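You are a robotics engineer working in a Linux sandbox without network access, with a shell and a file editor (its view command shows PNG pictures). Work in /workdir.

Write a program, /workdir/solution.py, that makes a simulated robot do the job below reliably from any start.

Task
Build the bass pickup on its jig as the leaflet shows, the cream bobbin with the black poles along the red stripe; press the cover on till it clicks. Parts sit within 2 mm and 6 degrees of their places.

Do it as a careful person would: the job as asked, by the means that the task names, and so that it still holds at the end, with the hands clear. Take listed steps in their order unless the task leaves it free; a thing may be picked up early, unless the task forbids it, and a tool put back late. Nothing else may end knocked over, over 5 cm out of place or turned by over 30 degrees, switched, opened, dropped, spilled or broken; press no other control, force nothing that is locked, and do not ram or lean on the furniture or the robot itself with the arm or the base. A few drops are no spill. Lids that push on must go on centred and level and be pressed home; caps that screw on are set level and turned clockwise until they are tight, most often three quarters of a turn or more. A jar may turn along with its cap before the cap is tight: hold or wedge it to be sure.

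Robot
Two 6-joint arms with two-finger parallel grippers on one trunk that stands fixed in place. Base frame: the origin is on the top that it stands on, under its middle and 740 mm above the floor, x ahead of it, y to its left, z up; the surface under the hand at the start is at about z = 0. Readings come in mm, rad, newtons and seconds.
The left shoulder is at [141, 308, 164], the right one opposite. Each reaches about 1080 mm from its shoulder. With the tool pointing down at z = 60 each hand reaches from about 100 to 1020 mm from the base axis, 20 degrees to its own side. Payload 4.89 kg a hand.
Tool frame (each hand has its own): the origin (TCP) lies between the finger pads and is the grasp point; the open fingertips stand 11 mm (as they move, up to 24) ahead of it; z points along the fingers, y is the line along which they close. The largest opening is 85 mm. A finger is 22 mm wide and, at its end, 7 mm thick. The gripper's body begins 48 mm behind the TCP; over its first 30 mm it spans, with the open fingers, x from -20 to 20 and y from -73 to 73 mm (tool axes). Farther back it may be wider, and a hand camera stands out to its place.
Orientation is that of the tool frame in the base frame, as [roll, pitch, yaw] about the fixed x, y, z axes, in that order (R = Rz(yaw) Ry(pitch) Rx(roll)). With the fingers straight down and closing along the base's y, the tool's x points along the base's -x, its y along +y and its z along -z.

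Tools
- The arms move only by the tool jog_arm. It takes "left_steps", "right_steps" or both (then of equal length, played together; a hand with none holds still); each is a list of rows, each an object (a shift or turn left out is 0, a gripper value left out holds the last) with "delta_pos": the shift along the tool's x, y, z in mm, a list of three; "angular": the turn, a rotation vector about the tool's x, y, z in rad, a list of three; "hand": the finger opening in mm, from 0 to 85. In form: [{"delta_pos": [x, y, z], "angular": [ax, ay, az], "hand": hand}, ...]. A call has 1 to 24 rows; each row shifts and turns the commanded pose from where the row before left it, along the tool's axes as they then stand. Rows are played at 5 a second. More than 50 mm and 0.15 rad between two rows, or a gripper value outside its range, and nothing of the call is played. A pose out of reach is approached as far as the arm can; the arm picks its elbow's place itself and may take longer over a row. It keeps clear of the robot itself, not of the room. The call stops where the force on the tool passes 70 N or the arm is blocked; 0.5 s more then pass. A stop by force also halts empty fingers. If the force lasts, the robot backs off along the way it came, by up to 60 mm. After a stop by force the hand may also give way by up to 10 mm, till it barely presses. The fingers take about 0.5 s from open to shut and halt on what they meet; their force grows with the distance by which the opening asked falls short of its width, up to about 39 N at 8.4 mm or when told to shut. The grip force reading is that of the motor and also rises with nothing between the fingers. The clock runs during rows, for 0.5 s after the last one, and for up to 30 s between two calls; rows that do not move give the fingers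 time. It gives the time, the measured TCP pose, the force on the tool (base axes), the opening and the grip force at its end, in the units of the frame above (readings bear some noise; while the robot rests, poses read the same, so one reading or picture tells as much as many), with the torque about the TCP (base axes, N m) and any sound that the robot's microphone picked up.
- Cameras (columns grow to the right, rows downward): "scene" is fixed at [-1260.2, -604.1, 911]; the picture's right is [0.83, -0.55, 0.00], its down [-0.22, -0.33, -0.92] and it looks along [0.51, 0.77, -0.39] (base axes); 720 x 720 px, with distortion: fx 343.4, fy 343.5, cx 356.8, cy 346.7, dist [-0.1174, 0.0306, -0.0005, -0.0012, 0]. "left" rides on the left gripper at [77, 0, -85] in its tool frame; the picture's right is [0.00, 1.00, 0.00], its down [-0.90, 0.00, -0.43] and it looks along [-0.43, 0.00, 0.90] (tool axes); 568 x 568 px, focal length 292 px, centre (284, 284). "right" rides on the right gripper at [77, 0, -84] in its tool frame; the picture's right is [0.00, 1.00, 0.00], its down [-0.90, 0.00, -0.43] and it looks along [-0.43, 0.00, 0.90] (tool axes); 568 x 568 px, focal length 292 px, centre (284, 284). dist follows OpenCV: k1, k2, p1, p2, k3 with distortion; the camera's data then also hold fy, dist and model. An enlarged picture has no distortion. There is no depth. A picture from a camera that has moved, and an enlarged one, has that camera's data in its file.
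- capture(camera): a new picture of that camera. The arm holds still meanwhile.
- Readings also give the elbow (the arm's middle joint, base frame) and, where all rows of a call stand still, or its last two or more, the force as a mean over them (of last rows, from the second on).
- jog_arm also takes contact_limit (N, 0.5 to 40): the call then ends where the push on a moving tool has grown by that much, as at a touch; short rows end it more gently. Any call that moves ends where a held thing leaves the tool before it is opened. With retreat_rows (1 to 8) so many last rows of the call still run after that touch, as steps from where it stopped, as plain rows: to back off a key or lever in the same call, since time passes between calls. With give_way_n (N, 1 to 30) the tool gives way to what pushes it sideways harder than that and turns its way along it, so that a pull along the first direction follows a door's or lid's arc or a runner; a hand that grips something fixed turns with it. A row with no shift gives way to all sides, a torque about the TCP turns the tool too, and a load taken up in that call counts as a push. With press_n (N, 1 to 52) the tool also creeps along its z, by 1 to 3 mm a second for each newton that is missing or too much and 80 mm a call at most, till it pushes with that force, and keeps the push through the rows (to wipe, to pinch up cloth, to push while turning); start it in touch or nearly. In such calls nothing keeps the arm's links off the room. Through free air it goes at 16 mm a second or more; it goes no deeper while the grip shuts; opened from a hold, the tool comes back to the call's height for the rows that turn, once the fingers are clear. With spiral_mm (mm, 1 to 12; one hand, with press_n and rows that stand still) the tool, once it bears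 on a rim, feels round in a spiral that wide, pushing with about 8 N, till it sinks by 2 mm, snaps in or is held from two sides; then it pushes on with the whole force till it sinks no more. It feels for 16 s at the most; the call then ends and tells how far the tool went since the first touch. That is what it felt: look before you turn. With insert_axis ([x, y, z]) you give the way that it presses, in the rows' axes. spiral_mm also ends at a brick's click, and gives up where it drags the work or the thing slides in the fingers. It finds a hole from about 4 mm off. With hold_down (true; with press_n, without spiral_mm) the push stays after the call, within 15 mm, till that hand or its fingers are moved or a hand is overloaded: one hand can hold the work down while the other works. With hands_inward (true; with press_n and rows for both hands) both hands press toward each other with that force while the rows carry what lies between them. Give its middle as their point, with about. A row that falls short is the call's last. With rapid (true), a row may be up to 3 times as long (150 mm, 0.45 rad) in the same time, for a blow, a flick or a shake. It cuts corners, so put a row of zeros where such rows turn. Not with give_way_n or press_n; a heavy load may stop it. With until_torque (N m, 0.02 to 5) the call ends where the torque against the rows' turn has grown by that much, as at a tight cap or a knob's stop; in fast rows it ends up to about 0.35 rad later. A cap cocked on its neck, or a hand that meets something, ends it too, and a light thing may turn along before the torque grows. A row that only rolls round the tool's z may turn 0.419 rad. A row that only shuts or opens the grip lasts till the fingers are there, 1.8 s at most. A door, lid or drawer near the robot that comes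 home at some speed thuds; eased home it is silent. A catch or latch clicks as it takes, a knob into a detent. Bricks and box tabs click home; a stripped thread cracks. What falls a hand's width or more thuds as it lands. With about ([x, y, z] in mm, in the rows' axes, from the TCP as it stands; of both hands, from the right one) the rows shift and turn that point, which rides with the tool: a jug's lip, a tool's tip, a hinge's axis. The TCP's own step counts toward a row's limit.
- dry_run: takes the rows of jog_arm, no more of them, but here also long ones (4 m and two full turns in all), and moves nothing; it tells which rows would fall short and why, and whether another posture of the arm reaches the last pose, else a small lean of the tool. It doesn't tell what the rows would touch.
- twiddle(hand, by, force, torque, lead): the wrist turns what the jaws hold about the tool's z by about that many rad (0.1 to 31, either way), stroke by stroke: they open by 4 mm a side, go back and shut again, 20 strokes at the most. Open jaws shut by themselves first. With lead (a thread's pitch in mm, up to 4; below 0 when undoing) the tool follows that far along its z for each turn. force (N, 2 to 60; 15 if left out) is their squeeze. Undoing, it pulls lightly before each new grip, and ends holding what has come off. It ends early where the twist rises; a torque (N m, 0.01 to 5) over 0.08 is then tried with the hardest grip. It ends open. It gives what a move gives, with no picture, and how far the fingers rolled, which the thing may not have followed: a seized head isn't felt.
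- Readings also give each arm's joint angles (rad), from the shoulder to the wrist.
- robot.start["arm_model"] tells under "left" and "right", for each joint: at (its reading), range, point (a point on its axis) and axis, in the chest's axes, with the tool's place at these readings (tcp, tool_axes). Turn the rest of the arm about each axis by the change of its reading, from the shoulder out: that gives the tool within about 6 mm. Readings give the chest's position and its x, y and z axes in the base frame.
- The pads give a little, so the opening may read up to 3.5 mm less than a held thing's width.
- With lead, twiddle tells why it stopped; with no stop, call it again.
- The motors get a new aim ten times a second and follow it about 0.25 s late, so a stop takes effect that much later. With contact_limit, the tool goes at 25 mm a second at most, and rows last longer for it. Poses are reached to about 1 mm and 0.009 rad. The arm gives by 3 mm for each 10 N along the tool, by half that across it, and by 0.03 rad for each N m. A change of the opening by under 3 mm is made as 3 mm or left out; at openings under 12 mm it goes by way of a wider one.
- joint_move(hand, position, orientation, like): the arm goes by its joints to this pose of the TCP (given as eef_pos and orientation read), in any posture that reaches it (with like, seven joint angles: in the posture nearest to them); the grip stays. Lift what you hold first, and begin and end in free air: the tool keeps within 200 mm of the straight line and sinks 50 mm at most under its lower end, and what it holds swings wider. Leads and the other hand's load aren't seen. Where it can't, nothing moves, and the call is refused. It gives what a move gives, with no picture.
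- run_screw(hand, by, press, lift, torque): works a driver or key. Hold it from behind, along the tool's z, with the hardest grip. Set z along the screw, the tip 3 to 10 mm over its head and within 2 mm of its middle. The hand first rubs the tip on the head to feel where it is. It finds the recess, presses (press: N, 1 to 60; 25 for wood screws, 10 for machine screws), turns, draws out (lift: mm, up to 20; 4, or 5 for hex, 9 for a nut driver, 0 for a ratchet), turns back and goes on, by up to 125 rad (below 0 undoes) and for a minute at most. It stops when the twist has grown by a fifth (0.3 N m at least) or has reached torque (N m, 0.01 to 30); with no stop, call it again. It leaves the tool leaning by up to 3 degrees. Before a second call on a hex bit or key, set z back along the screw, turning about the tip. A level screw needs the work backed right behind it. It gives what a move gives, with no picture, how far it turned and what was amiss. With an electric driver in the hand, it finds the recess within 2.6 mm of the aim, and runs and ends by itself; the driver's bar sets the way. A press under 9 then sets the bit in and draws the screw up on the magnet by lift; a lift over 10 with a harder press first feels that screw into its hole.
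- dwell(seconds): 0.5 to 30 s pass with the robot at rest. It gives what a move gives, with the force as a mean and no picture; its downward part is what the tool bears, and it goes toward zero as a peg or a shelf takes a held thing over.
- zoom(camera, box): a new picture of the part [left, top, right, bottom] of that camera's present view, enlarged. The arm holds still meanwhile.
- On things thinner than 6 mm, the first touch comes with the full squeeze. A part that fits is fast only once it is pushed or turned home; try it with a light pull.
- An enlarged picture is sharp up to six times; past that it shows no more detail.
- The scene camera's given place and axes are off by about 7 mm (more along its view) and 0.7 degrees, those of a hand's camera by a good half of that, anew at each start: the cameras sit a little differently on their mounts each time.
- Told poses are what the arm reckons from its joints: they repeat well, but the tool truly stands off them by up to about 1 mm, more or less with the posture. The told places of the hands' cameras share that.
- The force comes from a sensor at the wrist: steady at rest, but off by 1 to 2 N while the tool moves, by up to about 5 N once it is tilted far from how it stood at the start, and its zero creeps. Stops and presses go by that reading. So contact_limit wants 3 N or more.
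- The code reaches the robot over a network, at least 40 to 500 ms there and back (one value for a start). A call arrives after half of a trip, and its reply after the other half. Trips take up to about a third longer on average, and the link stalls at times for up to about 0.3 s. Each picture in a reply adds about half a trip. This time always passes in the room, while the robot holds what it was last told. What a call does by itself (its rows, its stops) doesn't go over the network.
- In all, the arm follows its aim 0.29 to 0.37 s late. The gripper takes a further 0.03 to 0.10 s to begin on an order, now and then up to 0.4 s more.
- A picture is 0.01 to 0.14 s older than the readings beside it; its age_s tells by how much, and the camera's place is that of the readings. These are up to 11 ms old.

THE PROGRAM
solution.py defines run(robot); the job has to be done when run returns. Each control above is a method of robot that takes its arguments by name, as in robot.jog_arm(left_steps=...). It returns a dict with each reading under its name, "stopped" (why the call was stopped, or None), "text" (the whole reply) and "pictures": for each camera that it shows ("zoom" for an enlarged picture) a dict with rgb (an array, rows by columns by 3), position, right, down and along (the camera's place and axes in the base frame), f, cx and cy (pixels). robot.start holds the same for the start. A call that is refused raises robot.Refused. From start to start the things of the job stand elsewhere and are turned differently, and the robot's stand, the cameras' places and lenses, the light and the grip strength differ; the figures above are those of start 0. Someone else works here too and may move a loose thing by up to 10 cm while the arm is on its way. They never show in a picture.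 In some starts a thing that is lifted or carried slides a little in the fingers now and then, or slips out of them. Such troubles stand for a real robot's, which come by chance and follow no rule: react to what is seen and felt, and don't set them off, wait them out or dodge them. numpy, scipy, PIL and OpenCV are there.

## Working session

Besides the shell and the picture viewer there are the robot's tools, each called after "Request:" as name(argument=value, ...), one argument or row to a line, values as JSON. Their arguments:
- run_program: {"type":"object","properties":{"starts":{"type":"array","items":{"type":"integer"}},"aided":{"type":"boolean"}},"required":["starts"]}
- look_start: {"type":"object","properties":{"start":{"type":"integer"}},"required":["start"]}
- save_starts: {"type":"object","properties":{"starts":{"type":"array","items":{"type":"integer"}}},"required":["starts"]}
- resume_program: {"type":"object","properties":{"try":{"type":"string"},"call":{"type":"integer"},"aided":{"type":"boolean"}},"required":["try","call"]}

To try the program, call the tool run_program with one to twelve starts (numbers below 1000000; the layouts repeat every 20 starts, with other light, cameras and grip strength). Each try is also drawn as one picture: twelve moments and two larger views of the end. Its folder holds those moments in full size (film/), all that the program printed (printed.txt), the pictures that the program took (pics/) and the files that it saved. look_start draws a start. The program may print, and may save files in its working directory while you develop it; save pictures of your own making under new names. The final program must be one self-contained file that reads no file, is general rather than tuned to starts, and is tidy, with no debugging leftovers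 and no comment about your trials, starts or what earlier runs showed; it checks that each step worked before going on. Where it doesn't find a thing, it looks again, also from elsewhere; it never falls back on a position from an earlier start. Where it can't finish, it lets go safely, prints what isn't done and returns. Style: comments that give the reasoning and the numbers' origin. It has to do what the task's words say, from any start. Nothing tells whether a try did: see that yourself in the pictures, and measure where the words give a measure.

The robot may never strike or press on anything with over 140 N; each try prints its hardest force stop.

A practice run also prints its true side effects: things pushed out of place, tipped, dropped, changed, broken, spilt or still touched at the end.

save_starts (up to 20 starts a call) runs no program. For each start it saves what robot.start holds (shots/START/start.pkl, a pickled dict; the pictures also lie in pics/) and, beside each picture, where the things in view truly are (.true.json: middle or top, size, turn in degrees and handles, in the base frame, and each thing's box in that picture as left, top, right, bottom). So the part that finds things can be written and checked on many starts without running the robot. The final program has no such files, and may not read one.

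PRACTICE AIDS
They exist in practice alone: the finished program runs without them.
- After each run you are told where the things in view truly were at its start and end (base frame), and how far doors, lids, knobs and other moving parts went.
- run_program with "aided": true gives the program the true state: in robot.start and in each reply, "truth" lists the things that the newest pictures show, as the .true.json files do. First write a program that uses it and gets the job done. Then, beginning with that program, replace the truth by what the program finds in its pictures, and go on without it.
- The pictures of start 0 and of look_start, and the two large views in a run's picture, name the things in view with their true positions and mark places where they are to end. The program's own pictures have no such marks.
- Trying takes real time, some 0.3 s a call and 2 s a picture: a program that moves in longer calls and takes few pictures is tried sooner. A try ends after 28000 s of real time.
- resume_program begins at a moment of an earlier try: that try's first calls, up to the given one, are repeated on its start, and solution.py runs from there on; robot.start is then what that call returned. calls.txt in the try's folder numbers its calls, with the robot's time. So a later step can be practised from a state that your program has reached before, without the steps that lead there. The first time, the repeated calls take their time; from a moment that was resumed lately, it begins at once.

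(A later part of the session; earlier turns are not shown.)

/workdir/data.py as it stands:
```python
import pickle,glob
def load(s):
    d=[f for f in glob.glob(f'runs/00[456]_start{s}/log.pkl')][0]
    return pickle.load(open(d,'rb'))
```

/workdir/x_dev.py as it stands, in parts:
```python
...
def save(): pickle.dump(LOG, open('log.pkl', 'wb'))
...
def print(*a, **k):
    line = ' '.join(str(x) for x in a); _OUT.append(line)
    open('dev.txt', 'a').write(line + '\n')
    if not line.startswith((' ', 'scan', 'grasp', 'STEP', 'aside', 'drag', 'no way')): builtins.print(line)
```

```bash
cd /workdir && cat dev.py t41.py
```

```text
from lib import *
import lib
import pickle,glob,time
from PIL import Image
from data import load
np.set_printoptions(precision=2,suppress=True,linewidth=170)
D=np.diag([-1.,1,-1])
def mkview(p,cal=np.zeros(6)):
    v=View(p,Pose(p['eef'],Rotation.from_euler('xyz',p['ori']).as_matrix()@D),p['opening'],cal); v.meta=p; return v
def draw(v,shape,pose,im=None,col=(0,255,0),k=1):
    if im is None: im=cv2.resize(v.rgb,None,fx=k,fy=k,interpolation=cv2.INTER_CUBIC).clip(0,255).astype(np.uint8)
    P,_=seen_from(shape,pose,v.camera.p)
    for u,s in zip((v.project(P)+.5)*k-.5,v.shows(P)):
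        if abs(u).max()<5000: cv2.circle(im,(int(u[0]*16),int(u[1]*16)),12,col if s else (255,0,255),-1,cv2.LINE_AA,4)
    return im
def grid(ims,cols,out='m1.png',size=None):
    if size: ims=[cv2.resize(i,(size,size),interpolation=cv2.INTER_AREA) for i in ims]
    ims=list(ims)+[np.zeros_like(ims[0])]*(-len(ims)%cols)
    Image.fromarray(np.vstack([np.hstack(ims[i:i+cols]) for i in range(0,len(ims),cols)]).astype(np.uint8)).save(out)
def six(p):
    a=Rotation.from_matrix(p.R).as_euler('ZYX'); return np.r_[p.p,np.degrees(a)]
CAL=pickle.load(open('cal.pkl','rb')); JIGS={k:Pose(*v) for k,v in pickle.load(open('jig.pkl','rb')).items()}
def views(s,tags):
    return [mkview(p,CAL[s,p['hand']]) for p in load(s) if p['tag'] in tags and 'rgb' in p]
def truth(s): return load(s)[-1]['things']
def log(d):
    L=pickle.load(open((d if '/' in d else glob.glob('runs/'+d)[0])+'/log.pkl','rb')); cal=L[-1]['cal']; V=[]
    for p in L[:-1]:
        if 'rgb' not in p: continue
        if np.ndim(p['rgb'])<3: p['rgb']=cv2.imdecode(p['rgb'],1)
        c=cal.get(p['hand'])
        if p['hand']=='scene': continue
        c=c or list(cal.values())[0]
        v=View(p,c['correction']); v.hand=v.told@Pose(*c['mount']).inverse(); v=v.without(finger_boxes(v.hand,p['opening'])); v.meta=p; v.tag=p['tag']; v.jig=Pose(*c['jig']); V.append(v)
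    return V,L[-1]

def alltruth(V):
    T=[]
    for v in V:
        for t in v.meta['truth'] or []:
            if not any(u['name']==t['name'] and np.linalg.norm(np.subtract(u['centre'],t['centre']))<3 for u in T): T.append(t)
    return T
def tbox(t): return Box(Pose.of(*t['centre'],math.radians(t['yaw'])),-np.array(t['size'])/2,np.array(t['size'])/2)
def armboxes(v):
    out=[]
    for sg in(1,-1):
        base=np.array([60,420.*sg]); mine=(v.meta['hand']=='left')==(sg==1)
        p=(v.hand@[0,0,140])[:2] if mine else np.array([430,500*sg]); x,y=p-base
        h=math.atan2(y,x)+sg*math.asin(135/math.hypot(x,y)); f=Pose.of(*base,0,h)
        out+=[*round_block(f,76,0,100),Box(f,(-58,sg*60,110),(58,-sg*205,220))]
    return out
DIRS=sorted(glob.glob('runs/009*')+glob.glob('runs/010*'))

lib.six=six; lib.TAG=['']
import sys,re
from dev import *
# pictures that follow each drop
ims=[]
for run in sys.argv[1:]:
    d='runs/'+run; T=open(d+'/dev.txt').read(); L=pickle.load(open(d+'/log.pkl','rb'))
    for m in re.finditer(r'DROP (\w+)',T):
        n=int(re.search(r'pic (\d+)',T[m.end():]).group(1)); p=L[n]
        im=cv2.imdecode(p['rgb'],1); cv2.putText(im,'%s %d %s'%(run[4:],n,m.group(1)),(4,30),0,1,(255,0,0),2); ims.append(im)
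    del L
grid(ims,5,size=330)
```

```bash
cd /workdir && cat > t43.py <<'EOF'
import sys,pickle,cv2,numpy as np
from PIL import Image
d=sys.argv[1]; ns=[int(a) for a in sys.argv[2:]]
L=pickle.load(open('runs/'+d+'/log.pkl','rb')); ims=[]
for n in ns:
    p=L[n]; im=cv2.imdecode(p['rgb'],1); im=cv2.resize(im,(440,440),interpolation=cv2.INTER_AREA); cv2.putText(im,'%d %s'%(n,p['tag']),(4,24),0,.8,(255,0,0),2); ims.append(im)
    print(n,[(t['name'],t['centre'],t['yaw'],t['tilt']) for t in (p['truth'] or []) if 'pole' in t['name'] and t['centre'][2]>38])
c=4 if len(ims)>6 else 3
ims+=[np.zeros_like(ims[0])]*(-len(ims)%c)
Image.fromarray(np.vstack([np.hstack(ims[i:i+c]) for i in range(0,len(ims),c)])).save('m1.png')
EOF
python3 t43.py 029_start109 58 59 60 61 64 65 66 67; sed -n '/STEP 4/,/pic 70/p' runs/029_start109/dev.txt | grep -v '^ *move' | head -80
```

```text
58 [('silver pole piece', [320.0, 79.0, 50.0], -176.0, 21), ('silver pole piece', [317.0, 98.0, 41.0], 169.0, 0)]
59 [('silver pole piece', [318.0, 79.0, 41.0], -169.0, 0), ('silver pole piece', [318.0, 98.0, 41.0], 169.0, 0)]
60 [('silver pole piece', [318.0, 79.0, 41.0], -169.0, 0), ('silver pole piece', [318.0, 98.0, 41.0], 169.0, 0)]
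61 [('silver pole piece', [318.0, 79.0, 41.0], -169.0, 0), ('silver pole piece', [318.0, 98.0, 41.0], 169.0, 0)]
64 [('silver pole piece', [318.0, 79.0, 41.0], -169.0, 0), ('silver pole piece', [317.0, 79.0, 66.0], 63.0, 0), ('silver pole piece', [318.0, 98.0, 41.0], 169.0, 0)]
65 [('silver pole piece', [318.0, 79.0, 41.0], -169.0, 0), ('silver pole piece', [317.0, 79.0, 66.0], 63.0, 0), ('silver pole piece', [318.0, 98.0, 41.0], 169.0, 0)]
66 [('silver pole piece', [318.0, 79.0, 41.0], -169.0, 0), ('silver pole piece', [317.0, 79.0, 58.0], 63.0, 0), ('silver pole piece', [318.0, 98.0, 41.0], 169.0, 0)]
67 [('silver pole piece', [318.0, 79.0, 41.0], -169.0, 0), ('silver pole piece', [317.0, 79.0, 58.0], 63.0, 0), ('silver pole piece', [318.0, 98.0, 41.0], 169.0, 0)]
STEP 4 silver pole 291.9
grasp left [204.97  88.42  43.77 -45.    -0.    -0.01] 0.0
      pic 56 again
   again pole 0.73 [205.12  87.91  17.5    0.    -0.    -0.01] by [ 0.15 -0.5   0.  ] 0.91
      pic 57 again
   again pole 0.73 [205.07  87.74  17.5   -0.    -0.01   0.  ] by [-0.06 -0.17 -0.  ] 1.05
   at grasp [ 0.62  0.41  0.5   0.16 -0.11 -0.03] [0.  0.6 0.2]
      pic 58 dropped
DROP [-10.  10.  28.] ([320.0, 79.0, 50.0], -176.0, 21)
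the pole slipped out; trying again
STEP 4 silver pole 310.6
   touch 9.5
   rub 8.7 [0.  0.4 4.7]
      pic 59 set
   jig [305.19  68.26 -90.1 ] 1.00
   built bobbin 0.90 [  0.71 -11.59  -0.18]
   built bobbin 0.90 [ 0.66 12.14 -0.21]
   proud 8.7 [0.9, 0.8979591836734694] False
the silver pole is not in its seat; trying again
STEP 4 silver pole 324.6
      pic 60 deck
   pole deck 0.81 [317.6   85.81  53.5    0.    -0.     0.  ] 0.024365825233088674
grasp left [317.6   85.81  79.77 -22.5   -0.     0.  ] 0.0
      pic 61 again
   again pole 0.44 [316.19  83.02  49.75  89.04  90.    -0.01] by [-1.41 -2.79 -3.75] -0.64
this pole has the other colour; trying again
STEP 4 silver pole 332.1
grasp left [209.67 215.93  43.77 -22.5    0.     0.  ] 0.0
      pic 62 again
   again pole 0.76 [210.34 215.98  17.5   -0.    -0.    -0.01] by [0.67 0.05 0.  ] 0.92
      pic 63 again
   again pole 0.78 [210.21 216.04  17.5   -0.    -0.01  -0.01] by [-0.13  0.05 -0.  ] 0.98
   at grasp [-0.13  0.    0.4   0.24 -0.04 -0.02] [-0.5  0.6  0.1]
      pic 64 held
      pic 65 held
   held 0.97 [ -0.02  -0.3  -26.68  -0.    -0.31  -0.06] was [  0.14 -26.67   0.04]
   jig [305.15  68.09 -90.09] 1.00
   built bobbin 0.98 [ 0.71 12.25 -0.04]
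      pic 66 held
      pic 67 held
   held 1.00 [  0.03  -0.37 -26.67  -0.    -0.44  -0.01] was [ -0.02 -26.68  -0.31]
   jig [305.16  68.34 -90.11] 1.00
   built bobbin 1.00 [ 0.79 12.32  0.01]
   lowered [ 3.07  0.12 12.98] [-0.2  0.6  1. ] bottom 6.6 BLOCKED
      pic 68 held
      pic 69 held
   held 0.88 [  2.63  -0.14 -30.37   0.     0.12  -0.02] was [  2.65 -30.47  -0.44]
   jig [305.07  68.05 -90.08] 1.00
   built bobbin 1.00 [ 0.9  12.4   0.09]
   rubbed [-0.28  0.74 13.01] [-0.7  0.3  2.9]
   lowered [-0.21  0.94 13.11] [-0.8  0.7  1.4] bottom 2.9 BLOCKED
      pic 70 held
STEP 4 silver pole 961.1
grasp left [330.31 267.36  43.77   0.    -0.     0.01] 0.0
      pic 152 again
   again pole 0.78 [330.61 267.21  17.5   -0.    -0.     0.  ] by [ 0.3  -0.15  0.  ] 0.96
      pic 153 again
   again pole 0.77 [330.63 267.01  17.5    0.     0.     0.  ] by [ 0.02 -0.21  0.  ] 0.99
   at grasp [-0.34 -0.02 -0.1  -0.21 -0.12 -0.21] [-0.3  0.   0.3]
      pic 154 held
      pic 155 held
   held 1.00 [ -0.18  -0.32 -26.17  -0.    -0.31  -0.14] was [  0.28 -26.17   0.12]
   jig [305.4   67.62 -90.15] 1.00
   built bobbin 1.00 [ 0.71 12.49  0.01]
      pic 156 held
      pic 157 held
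   held 0.97 [ -0.14  -0.4  -26.17  -0.    -0.4   -0.26] was [ -0.18 -26.17  -0.31]
   jig [305.64  67.87 -90.13] 1.00
   built bobbin 1.00 [ 0.7  12.34  0.18]
   lowered [ 3.03  0.54 12.98] [-0.2  0.5  1.3] bottom 7.1 BLOCKED
      pic 158 held
      pic 159 held
   held 0.94 [  2.45  -0.3  -29.96  -0.01   0.66  -0.27] was [  2.56 -30.07  -0.4 ]
   jig [305.38  67.76 -90.13] 1.00
   built bobbin 1.00 [ 0.61 12.37  0.14]
   rubbed [-0.3  -0.04 13.34] [0.6 0.3 2.5]
   lowered [-0.26  0.1  13.34] [ 0.2 -0.2  1.4] bottom 3.3 BLOCKED
      pic 160 held
      pic 161 held
   held 0.84 [  2.37  -0.33 -29.86  -0.01   0.86  -0.38] was [  2.45 -29.96   0.66]
```

View /workdir/m1.png

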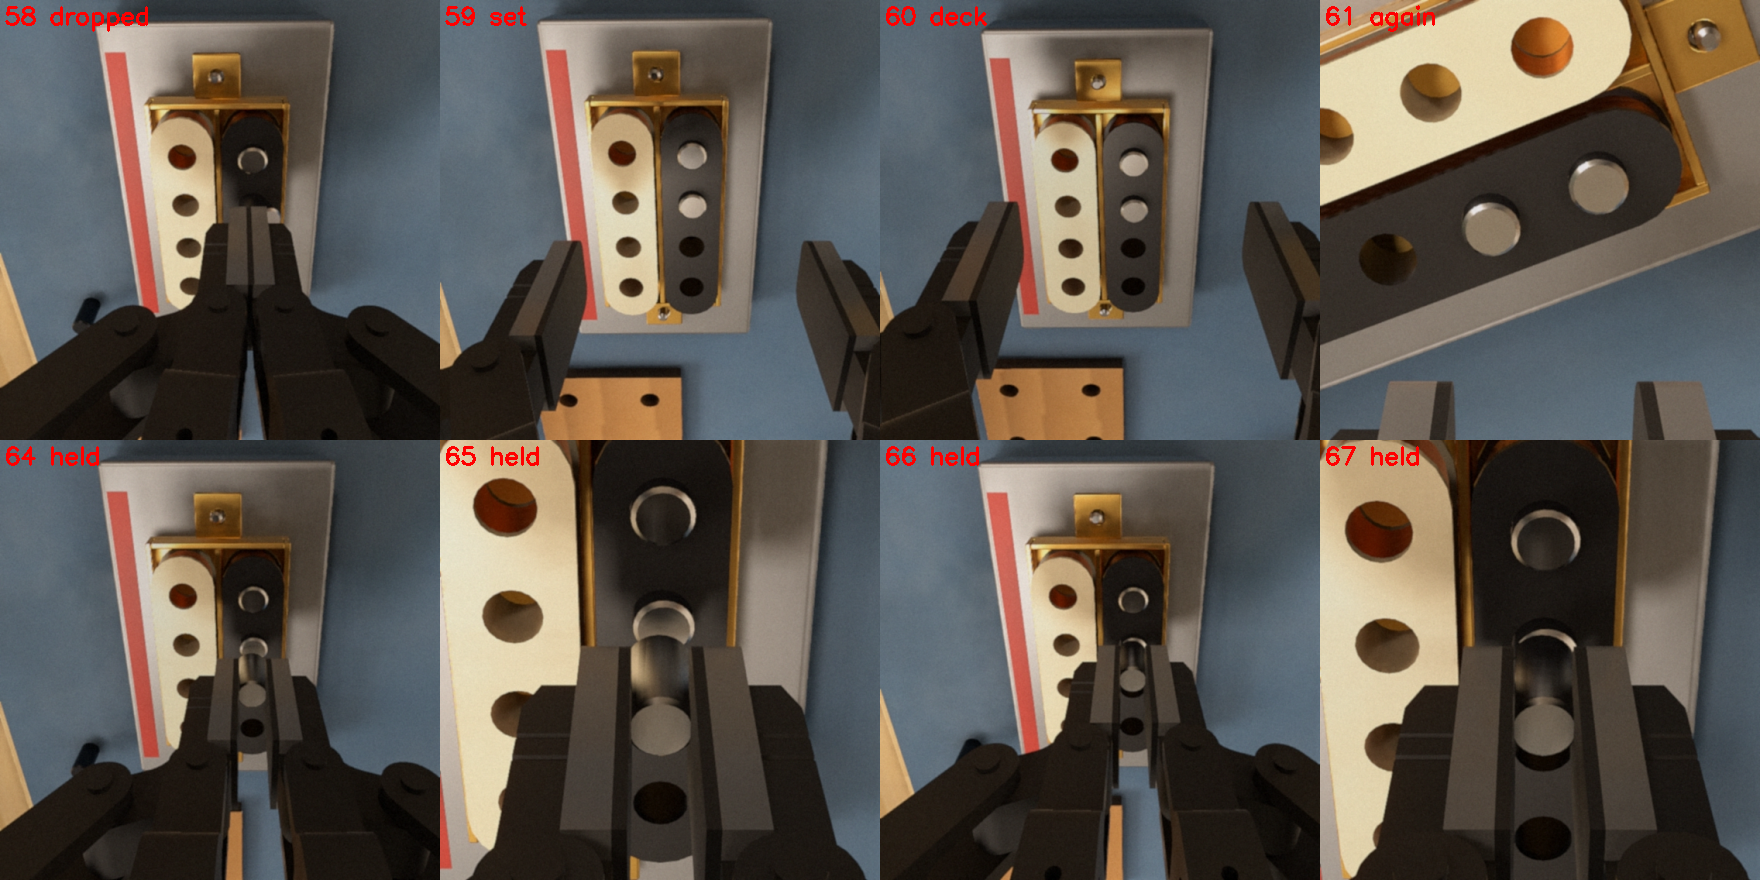

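```bash
cd /workdir && python3 t43.py 029_start105 133 134 135 136 137 138 146 148; sed -n '/pic 133/,/pic 150/p' runs/029_start105/dev.txt | grep -v '^ *move' | head -80
```

```text
133 [('black pole piece', [294.0, 79.0, 41.0], -124.0, 0), ('black pole piece', [299.0, 87.0, 50.0], 78.0, 90), ('black pole piece', [294.0, 98.0, 41.0], 12.0, 0), ('silver pole piece', [317.0, 98.0, 41.0], -101.0, 180), ('silver pole piece', [318.0, 59.0, 41.0], -33.0, 0), ('silver pole piece', [317.0, 79.0, 41.0], 124.0, 180), ('silver pole piece', [317.0, 40.0, 41.0], -101.0, 0)]
134 [('black pole piece', [294.0, 79.0, 41.0], -124.0, 0), ('black pole piece', [299.0, 87.0, 50.0], 78.0, 90), ('black pole piece', [294.0, 98.0, 41.0], 12.0, 0), ('silver pole piece', [317.0, 98.0, 41.0], -101.0, 180), ('silver pole piece', [318.0, 59.0, 41.0], -33.0, 0), ('silver pole piece', [317.0, 79.0, 41.0], 124.0, 180), ('silver pole piece', [317.0, 40.0, 41.0], -101.0, 0)]
135 [('black pole piece', [294.0, 79.0, 41.0], -124.0, 0), ('black pole piece', [299.0, 87.0, 50.0], 78.0, 90), ('black pole piece', [294.0, 98.0, 41.0], 12.0, 0), ('silver pole piece', [317.0, 98.0, 41.0], -101.0, 180), ('silver pole piece', [318.0, 59.0, 41.0], -33.0, 0), ('silver pole piece', [317.0, 79.0, 41.0], 124.0, 180), ('silver pole piece', [317.0, 40.0, 41.0], -101.0, 0)]
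136 [('black pole piece', [294.0, 78.0, 41.0], -123.0, 0), ('black pole piece', [298.0, 87.0, 50.0], 78.0, 90), ('black pole piece', [294.0, 98.0, 41.0], 12.0, 0), ('silver pole piece', [317.0, 98.0, 41.0], -101.0, 180), ('silver pole piece', [318.0, 59.0, 41.0], -33.0, 0), ('silver pole piece', [317.0, 79.0, 41.0], 124.0, 180), ('silver pole piece', [317.0, 40.0, 41.0], -101.0, 0)]
137 [('black pole piece', [293.0, 78.0, 41.0], -123.0, 0), ('black pole piece', [297.0, 87.0, 50.0], 77.0, 90), ('black pole piece', [294.0, 98.0, 41.0], 11.0, 0), ('silver pole piece', [317.0, 98.0, 41.0], -101.0, 180), ('silver pole piece', [318.0, 59.0, 41.0], -33.0, 0), ('silver pole piece', [317.0, 79.0, 41.0], 124.0, 180), ('silver pole piece', [317.0, 40.0, 41.0], -101.0, 0)]
138 [('black pole piece', [293.0, 79.0, 41.0], -123.0, 0), ('black pole piece', [297.0, 88.0, 50.0], 79.0, 90), ('black pole piece', [293.0, 99.0, 41.0], 11.0, 0), ('silver pole piece', [317.0, 98.0, 41.0], -101.0, 180), ('silver pole piece', [318.0, 59.0, 41.0], -33.0, 0), ('silver pole piece', [317.0, 79.0, 41.0], 124.0, 180), ('silver pole piece', [317.0, 40.0, 41.0], -101.0, 0)]
146 [('black pole piece', [293.0, 79.0, 41.0], -123.0, 0), ('black pole piece', [297.0, 88.0, 50.0], 79.0, 90), ('black pole piece', [293.0, 99.0, 41.0], 11.0, 0), ('black pole piece', [294.0, 59.0, 57.0], 82.0, 0), ('silver pole piece', [317.0, 98.0, 41.0], -101.0, 180), ('silver pole piece', [318.0, 59.0, 41.0], -33.0, 0), ('silver pole piece', [317.0, 79.0, 41.0], 124.0, 180), ('silver pole piece', [317.0, 40.0, 41.0], -101.0, 0)]
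148 [('black pole piece', [293.0, 79.0, 41.0], -123.0, 0), ('black pole piece', [297.0, 88.0, 50.0], 79.0, 89), ('black pole piece', [293.0, 98.0, 41.0], 11.0, 0), ('black pole piece', [293.0, 60.0, 41.0], 81.0, 0), ('silver pole piece', [317.0, 98.0, 41.0], -101.0, 180), ('silver pole piece', [318.0, 59.0, 41.0], -33.0, 0), ('silver pole piece', [317.0, 79.0, 41.0], 124.0, 180), ('silver pole piece', [317.0, 40.0, 41.0], -101.0, 0)]
      pic 133 dropped
DROP [-13.   8.  36.] ([317.0, 79.0, 41.0], 124.0, 180)
the pole slipped out; trying again
STEP 9 black pole 780.0
      pic 134 deck
   pole deck 0.73 [299.79  85.63  49.75 166.32  90.    -0.01] 0.030447207895258878
there is no room to take the pole; trying again
STEP 9 black pole 782.0
      pic 135 deck
   pole deck 0.72 [299.78  85.58  49.75 -13.3   90.   179.95] 0.033639778813727435
drag [297.69  82.46  79.02 -45.     0.     0.  ] [-13.89 -20.79   0.  ]
   dragged [284.28  61.27  77.27 -44.72  -0.17   0.09] [ 0.   0.  -0.1] None
there is no room to take the pole; trying again
STEP 9 black pole 805.2
      pic 136 deck
   pole deck 0.74 [ 299.42   85.78   49.75  -13.14   90.   -179.91] 0.025283301924221385
drag [297.33  82.66  79.02 -45.     0.     0.  ] [-13.89 -20.79   0.  ]
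   dragged [284.08  62.07  77.17 -45.07  -0.23  -0.03] [ 0.3 -0.6 -0.3] None
there is no room to take the pole; trying again
STEP 9 black pole 824.3
      pic 137 deck
   pole deck 0.70 [ 299.11   88.43   49.75 -105.5    90.     87.63] 0.03570410136877604
drag [299.11  88.43  79.02 -45.     0.     0.  ] [-4.88 24.52  0.  ]
   dragged [294.28 112.87  77.07 -45.01   0.     0.09] [-1.1 -0.3 -0.3] None
there is no room to take the pole; trying again
STEP 9 black pole 843.8
      pic 138 deck
   pole deck 0.71 [294.72 103.23  53.5    0.     0.     0.  ] 0.034808321761555246
grasp left [280.26 335.43  35.87  22.5   14.89  -0.  ] 12.6
      pic 139 again
   again pole 0.92 [279.36 335.91   8.5    0.     0.    -0.  ] by [-0.38  0.7  -0.  ] -0.81
      pic 140 again
   again pole 0.93 [279.27 335.98   8.5   -0.    -0.     0.01] by [-0.09  0.06  0.  ] -1.10
   at grasp [-0.09 -0.11  0.08 -0.01 -0.17  0.09] [-0.6 -0.3  0.2]
aside [336.14 278.34  17.5   22.5    0.     0.  ] [336.73 278.59  44.87  22.5   15.02   0.  ]
grasp left [336.14 278.34  43.77   0.     0.     0.  ] 0.0
      pic 141 again
   again pole 0.88 [336.61 278.44  17.5   -0.    -0.01  -0.01] by [ 0.47  0.1  -0.  ] -1.56
      pic 142 again
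   again pole 0.86 [336.79 278.43  17.5    0.    -0.01   0.02] by [ 0.17 -0.01 -0.  ] -1.88
   at grasp [ 0.2   0.54  0.5  -0.09  0.13  0.08] [-0.7 -0.6 -0.1]
      pic 143 held
      pic 144 held
   held 0.97 [  0.06  -0.05 -26.59  -0.    -0.32  -0.13] was [ -0.24 -26.57  -0.13]
   jig [305.58  68.15 -90.19] 1.00
   built bobbin 0.91 [  0.13 -11.72   0.04]
      pic 145 held
      pic 146 held
   held 1.00 [  0.02  -0.1  -26.62   0.    -0.01  -0.28] was [  0.06 -26.59  -0.32]
   jig [305.78  68.26 -90.19] 1.00
   built bobbin 0.89 [  0.1  -11.73   0.05]
   lowered [-0.09 -0.3   4.75] [-0.4 -0.5 -0.5] bottom 6.6 in
   touch -0.4
      pic 147 set
   jig [305.79  68.06 -90.18] 1.00
   built bobbin 0.96 [  0.09 -11.65   0.06]
   built bobbin 0.98 [ 0.44 12.3   0.11]
   proud -0.4 [0.9634146341463414, 0.9848484848484849] False
STEP 10 black pole 908.8
grasp left [294.72 103.23  79.77 -22.5    0.     0.  ] 0.0
      pic 148 again
   again pole 0.39 [297.91 100.28  49.75  80.42  90.   -18.03] by [ 3.19 -2.95 -3.75] 1.09
the pole is no longer where it was; trying again
STEP 10 black pole 912.5
      pic 149 deck
   pole deck 0.00 [213.07 -46.15  17.5    0.     0.     0.  ] 0.0
scan left [324.72 103.23 190.     0.     0.     0.  ] ['pole']
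      pic 150 scan
```

View /workdir/m1.png

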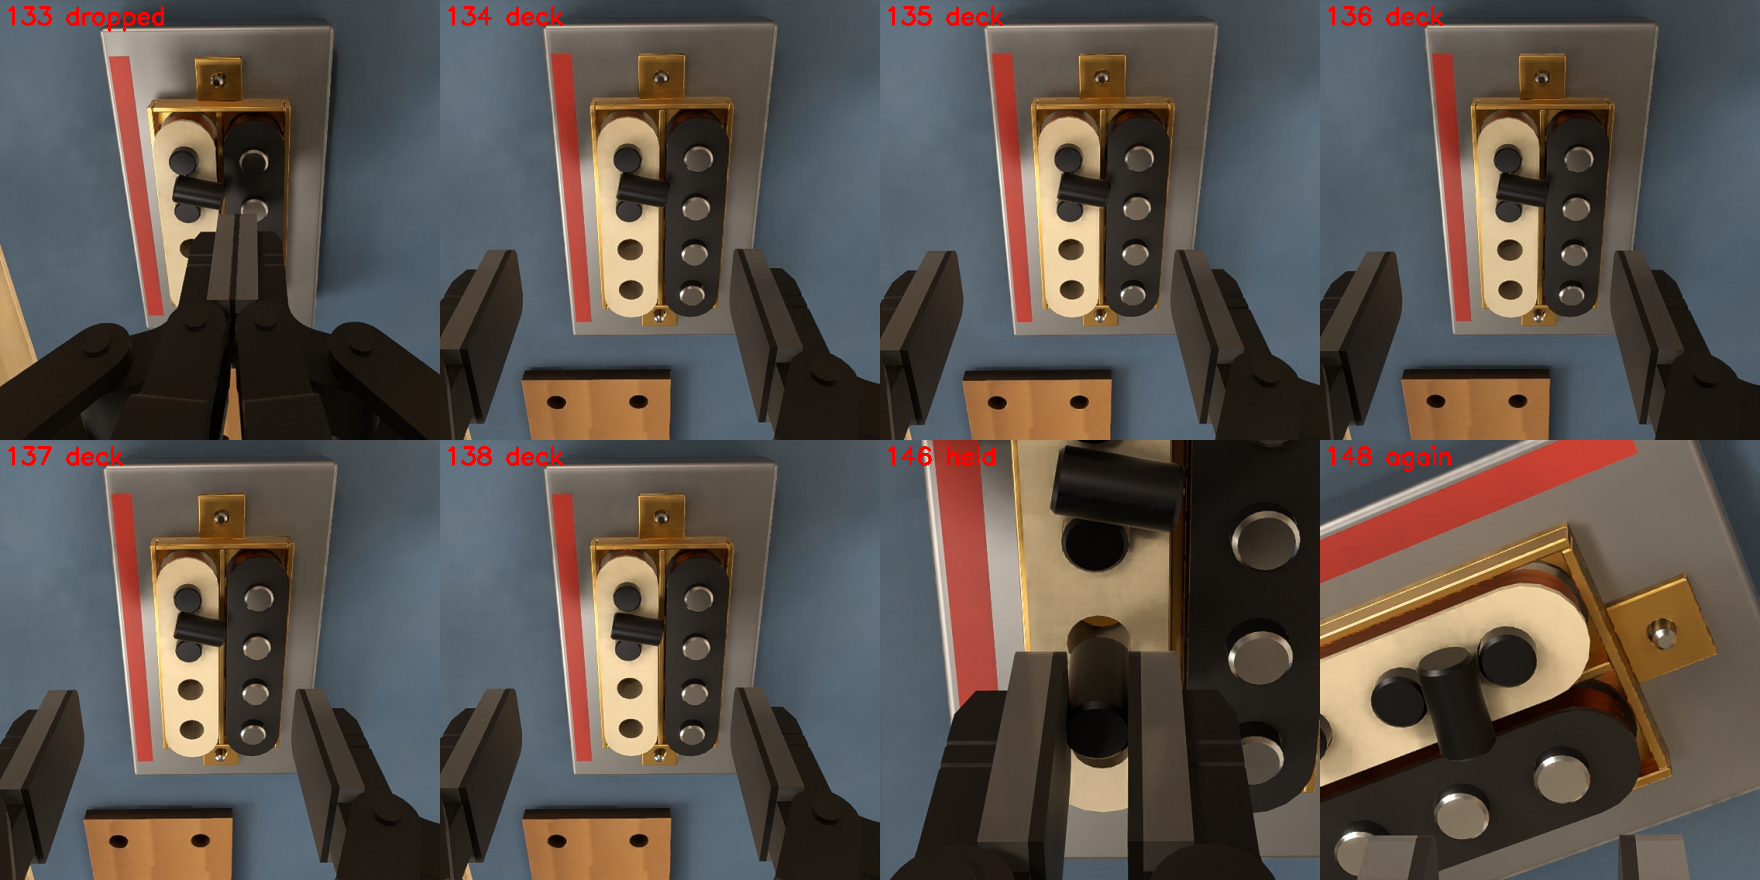

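```bash
cd /workdir && cat t40.py; python3 t40.py 2>&1 | tail -40; for d in runs/02[347]*; do grep -H "trying again" $d/dev.txt; done | cut -c1-150
```

```text
import re,glob,numpy as np
n=0
for d in sorted(glob.glob('runs/02[01347]*')+glob.glob('runs/017*')+glob.glob('runs/02[89]*')+glob.glob('runs/03*')):
    try: L=open(d+'/dev.txt').read().split('\n')
    except: continue
    n+=1; jig=None
    for i,l in enumerate(L):
        if l.startswith('   jig'): jig=l.split('[')[1].split()[:2]
        if 'trying again' in l and ('left the tool' in l or 'slipped' in l):
            k=max(j for j in range(i) if 'at grasp' in L[j]); g=[x for x in L[:k] if x.startswith('grasp')][-1]; st=[x for x in L[:k] if x.startswith('STEP')][-1]
            moves=sum('move' in x for x in L[k:i]); nxt=[x for x in L[i:i+25] if re.match(r'   (pole|bobbin|cover|baseplate|touch) ',x)][:1]
            print(d[5:],st.split()[1:3],'moves',moves,l[11:17],'from',np.round(np.array(g.split('[')[1].split()[:2],float)),'jig',jig,re.sub(r' +',' ',nxt[0])[:75] if nxt else '')
print(n)
021_start47 ['0', 'baseplate'] moves 2 row 10 from [409. 176.] jig None  touch -1.4
021_start48 ['2', 'black'] moves 1 row 5  from [442.  71.] jig ['305.97', '71.02']  bobbin 0.78 0.95 [441.84 71.37 8.97 93.54 -0. 0.02]
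021_start49 ['1', 'cream'] moves 24 row 11 from [291.  69.] jig ['303.04', '70.74']  bobbin 0.87 1.00 [ 323.56 -150.14 11.69 85.99 0.7 -1.27]
021_start53 ['2', 'black'] moves 2 row 5  from [ 372. -245.] jig ['203.9', '-29.03']  bobbin 0.75 0.98 [ 365.76 -191.37 8.96 91.35 -0.02 0.03]
023_start56 ['0', 'baseplate'] moves 1 row 5  from [361. 160.] jig None  baseplate 0.52 0.94 [359.86 172.85 17.04 90.77 -0. 0.02]
023_start57 ['2', 'black'] moves 2 row 4  from [407.  33.] jig ['253.88', '21.25']  bobbin 0.75 0.80 [402.52 32.19 8.98 45.7 0.02 0. ]
024_start63 ['4', 'silver'] moves 2 row 3  from [100.  16.] jig ['204.14', '70.23']  pole 0.74 0.84 [106.22 15.85 17.5 0. 0.02 -0. ] 0.8801544308662415
027_start74 ['2', 'black'] moves 1 row 5  from [431. -30.] jig ['305.18', '-31.19']  bobbin 0.81 0.82 [431.26 -30.15 8.99 93.71 -0. 0. ]
027_start76 ['2', 'black'] moves 2 row 11 from [385. -75.] jig ['254.41', '19.28']  bobbin 0.77 0.99 [347.14 -90.24 8.97 12.07 0.02 0.02]
027_start76 ['8', 'black'] moves 2 row 7  from [314. 180.] jig ['254.43', '19.16']  pole 0.49 0.63 [273.1 93.94 17.5 0. -0. -0. ] -1.63
028_start105 ['0', 'baseplate'] moves 1 row 5  from [412. 223.] jig None  baseplate 0.50 0.97 [413.32 223.05 17.07 89.38 0.03 0. ]
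028_start105 ['2', 'black'] moves 1 row 5  from [459.  28.] jig ['305.42', '68.65']  bobbin 0.83 0.96 [459.25 28.39 8.99 111.85 -0.01 0. ]
028_start108 ['1', 'cream'] moves 1 row 5  from [391.  68.] jig ['305.23', '68.05']  bobbin 0.92 0.99 [387.46 68.42 9.01 86.72 0. 0. ]
029_start105 ['3', 'silver'] moves 2 ipped  from [261. -20.] jig ['305.57', '68.68']  pole deck 0.77 [ 358.06 50.46 13.75 -177.19 89.99 -179.9 ] 0.0199024251140
029_start105 ['4', 'silver'] moves 2 ipped  from [118.  69.] jig ['305.38', '68.25']  touch 4.8
029_start105 ['5', 'silver'] moves 2 ipped  from [ 279. -148.] jig ['305.61', '68.15']  pole deck 0.72 [324.57 39.51 53.5 -0. 0. -0. ] 0.0509199563578655
029_start105 ['6', 'silver'] moves 2 ipped  from [ 335. -160.] jig ['305.71', '68.05']  pole deck 0.62 [312.92 34.15 53.5 -0. 0.01 -0. ] 0.02655103154136084
029_start105 ['7', 'black'] moves 2 ipped  from [217.  17.] jig ['305.75', '68.15']  pole deck 0.55 [281.01 133.53 33.75 -59.12 90. 179.52] 0.04485097202935925
029_start105 ['8', 'black'] moves 2 ipped  from [202.  88.] jig ['305.86', '68.3']  pole deck 0.75 [301.99 31.24 53.49 -0. 0. -0.01] 0.025847426105931364
029_start105 ['9', 'black'] moves 2 ipped  from [342. 206.] jig ['305.59', '68.42']  pole deck 0.73 [299.79 85.63 49.75 166.32 90. -0.01] 0.030447207895258878
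029_start107 ['3', 'silver'] moves 2 ipped  from [370.  89.] jig ['306.36', '19.94']  pole deck 0.75 [303.03 -4.12 53.5 -0. 0. 0. ] 0.02320038186867685
029_start107 ['4', 'silver'] moves 2 ipped  from [324. -82.] jig ['306.26', '19.99']  touch 5.3
029_start107 ['5', 'silver'] moves 2 ipped  from [ 211. -100.] jig ['306.59', '20.06']  pole deck 0.75 [307.7 3.32 49.75 158.81 90. 130.61] 0.031928808768101564
029_start107 ['7', 'black'] moves 2 ipped  from [228. 154.] jig ['306.36', '20.18']  touch -3.2
029_start107 ['8', 'black'] moves 2 ipped  from [278. 216.] jig ['306.22', '20.14']  touch -0.2
029_start107 ['9', 'black'] moves 2 ipped  from [366. 110.] jig ['305.66', '20.21']  pole deck 0.84 [258.5 35.39 17.5 0. 0. -0.01] 0.025791633604443562
029_start107 ['10', 'black'] moves 2 ipped  from [376. 297.] jig ['306.01', '20.08']  touch -0.2
029_start109 ['2', 'black'] moves 2 row 5  from [446.  20.] jig ['305.05', '67.93']  bobbin 0.71 0.92 [415.38 30.78 8.98 81.74 0. 0.01]
029_start109 ['3', 'silver'] moves 2 ipped  from [323. -25.] jig ['304.97', '68.21']  touch -0.4
029_start109 ['4', 'silver'] moves 2 ipped  from [205.  88.] jig ['305.36', '68.']  touch 9.5
029_start109 ['5', 'silver'] moves 2 ipped  from [395.  68.] jig ['305.87', '67.18']  touch 6.9
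56
runs/023_start49/dev.txt:this pole has the other colour; trying again
runs/023_start56/dev.txt:stopped in row 5 (right hand): the held thing left the tool; the commanded pose is now the measured one; trying again
runs/023_start56/dev.txt:the pole is no longer where it was; trying again
runs/023_start56/dev.txt:there is no room to take the pole; trying again
runs/023_start57/dev.txt:stopped in row 4 (right hand): the held thing left the tool; the commanded pose is now the measured one; trying again
runs/023_start57/dev.txt:the pole is no longer where it was; trying again
runs/023_start58/dev.txt:the pole is no longer where it was; trying again
runs/023_start59/dev.txt:the pole is no longer where it was; trying again
runs/024_start62/dev.txt:this pole has the other colour; trying again
runs/024_start63/dev.txt:stopped in row 3 (right hand): the held thing left the tool; the commanded pose is now the measured one; trying again
runs/024_start63/dev.txt:there is no room to take the pole; trying again
runs/024_start63/dev.txt:there is no room to take the pole; trying again
runs/024_start64/dev.txt:the pole is no longer where it was; trying again
runs/024_start65/dev.txt:this pole has the other colour; trying again
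runs/024_start66/dev.txt:this pole has the other colour; trying again
runs/024_start68/dev.txt:the pole is no longer where it was; trying again
runs/024_start69/dev.txt:this pole has the other colour; trying again
runs/024_start70/dev.txt:the pole is not as it looked from afar; trying again
runs/027_start74/dev.txt:stopped in row 5 (right hand): the held thing left the tool; the commanded pose is now the measured one; trying again
runs/027_start74/dev.txt:there is no room to take the pole; trying again
runs/027_start76/dev.txt:stopped in row 11 (right hand): the held thing left the tool; the commanded pose is now the measured one; trying again
runs/027_start76/dev.txt:stopped in row 7 (right hand): the held thing left the tool; the commanded pose is now the measured one; trying again
runs/027_start76/dev.txt:there is no room to take the pole; trying again
runs/027_start76/dev.txt:there is no room to take the pole; trying again
runs/027_start76/dev.txt:there is no room to take the pole; trying again
runs/027_start76/dev.txt:there is no room to take the pole; trying again
runs/027_start76/dev.txt:there is no room to take the pole; trying again
runs/027_start76/dev.txt:there is no room to take the pole; trying again
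runs/027_start76/dev.txt:there is no room to take the pole; trying again
runs/027_start76/dev.txt:there is no room to take the pole; trying again
runs/027_start77/dev.txt:the bobbin is no longer where it was; trying again
runs/027_start78/dev.txt:the bobbin is no longer where it was; trying again
runs/027_start91/dev.txt:the bobbin is no longer where it was; trying again
```

```bash
cd /workdir && cat x_drop.py; python3 t43.py 028_start102 47 48 49 50 51 52; sed -n '/pic 45/,/pic 56/p' runs/028_start102/dev.txt | grep -v '^ *move' | head -60
```

```text
# ---- dev only: let go of parts on purpose
import random
CHANCE = {'baseplate': .5, 'bobbin': .6, 'pole': .3, 'cover': .5}
_carry, _play = Job.carry, Arm.play
DROP = [None]; DROPPED = set()
def carry(self, pose):
    n = len(self.built)
    if n not in DROPPED and np.linalg.norm((pose.p - self.jig.p)[:2]) < 45:
        DROPPED.add(n)
        if random.random() < CHANCE[self.hold.thing.kind.name]: DROP[0] = self.hold
    try: return _carry(self, pose)
    finally: DROP[0] = None
def play(self, rows, **o):
    hold, DROP[0] = DROP[0], None
    if not hold: return _play(self, rows, **o)
    k = random.randrange(len(rows) // 3, len(rows) - 1)
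    rows = [dict(r) for r in rows[:k + 2]]; rows[k]['hand'] = min(85., hold.width + 12)
    _play(self, rows); _play(self, [{'hand': 0.}])
    print('DROP', hold.thing.kind.name, 'row', k, six(hold.pose)[:3])
    self.reading['stopped'] = 'let go on purpose'
    return self.reading['stopped']
Job.carry, Arm.play = carry, play
47 []
48 []
49 []
50 []
51 []
52 []
      pic 45 held
   held 0.87 [ -0.23   0.19 -23.93   0.36  -0.03   0.4 ] was [ -0.26 -23.93  -0.05]
   jig [254.48  20.22 -90.2 ] 1.00
   rubbed [ 0.11 -0.07  6.24] [-1.8 -1.4 -0.9]
   lowered [0.16 0.33 0.24] [-0.4  0.   0.9] bottom 0.0 in
   touch -0.3
      pic 46 set
   jig [254.54  20.31 -90.02] 1.00
   built baseplate 0.82 [-0.38 -0.01 -0.08]
   proud -0.3 [0.8248175182481752] False
STEP 1 cream bobbin 207.8
grasp right [339.59  20.69  39.54  87.01   0.    -0.  ] 0.0
      pic 47 again
   again bobbin 0.98 [339.34  20.34   9.03  86.99  -0.     0.  ] by [-0.25 -0.34  0.04] 0.38
      pic 48 again
   again bobbin 0.97 [339.48  20.39   9.07  86.98  -0.03   0.  ] by [0.14 0.05 0.03] 0.28
   lining 0.20 -0.00
   at grasp [-0.06 -0.04  0.06  0.2   0.14  0.2 ] [-0.1  0.1 -0.2]
DROP bobbin row 3 [242.6   21.29  49.97]
let go on purpose; trying again
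STEP 1 cream bobbin 224.0
   touch -3.0
      pic 49 set
   jig [254.16  20.39 -90.02] 1.00
   built bobbin 0.49 [ -0.39 -11.75  -0.45]
   proud -3.0 [0.49230769230769234] False
the cream bobbin is not in its seat; trying again
STEP 1 cream bobbin 235.0
scan right [272.35  20.79 190.     0.     0.     0.  ] ['bobbin']
      pic 50 scan
      pic 51 scan
   bobbin 0.38 0.53 [303.95  21.4   17.    89.84  -0.     0.  ]
      pic 52 scan
   bobbin 0.36 0.49 [296.46  20.27   0.    89.7   -0.    -0.  ]
scan right [242.35  50.79 190.    90.     0.     0.  ] ['bobbin']
      pic 53 scan
      pic 54 scan
   bobbin 0.41 0.58 [306.27  19.34   8.99  89.98   0.     0.  ]
      pic 55 scan
   bobbin 0.36 0.40 [290.97  34.61   0.    89.74   0.    -0.  ]
scan right [242.35  -9.21 190.   -90.     0.     0.  ] ['bobbin']
      pic 56 scan
      pic 450 scan
   bobbin 0.40 0.52 [303.47  21.63  29.    89.64  -0.    -0.  ]
      pic 451 scan
   bobbin 0.38 0.41 [289.89  24.27   9.    90.63   0.    -0.  ]
      pic 452 scan
   bobbin 0.36 0.35 [357.82 148.5    9.    -0.44  -0.    -0.  ]
scan right [ 314.16 -129.61  260.      0.      0.      0.  ] ['bobbin']
      pic 453 scan
      pic 454 scan
   bobbin 0.38 0.52 [306.31  22.56   9.    89.97   0.01   0.  ]
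      pic 455 scan
   bobbin 0.36 0.56 [360.7  141.14   6.77   0.95   1.01  -6.66]
scan right [ 215.   -180.    260.      0.     25.21    0.  ] ['bobbin']
      pic 456 scan
scan right [272.35  20.79 190.     0.     0.     0.  ] ['bobbin']
      pic 457 scan
      pic 458 scan
   bobbin 0.38 0.45 [293.22  20.34   9.    89.61   0.     0.01]
```

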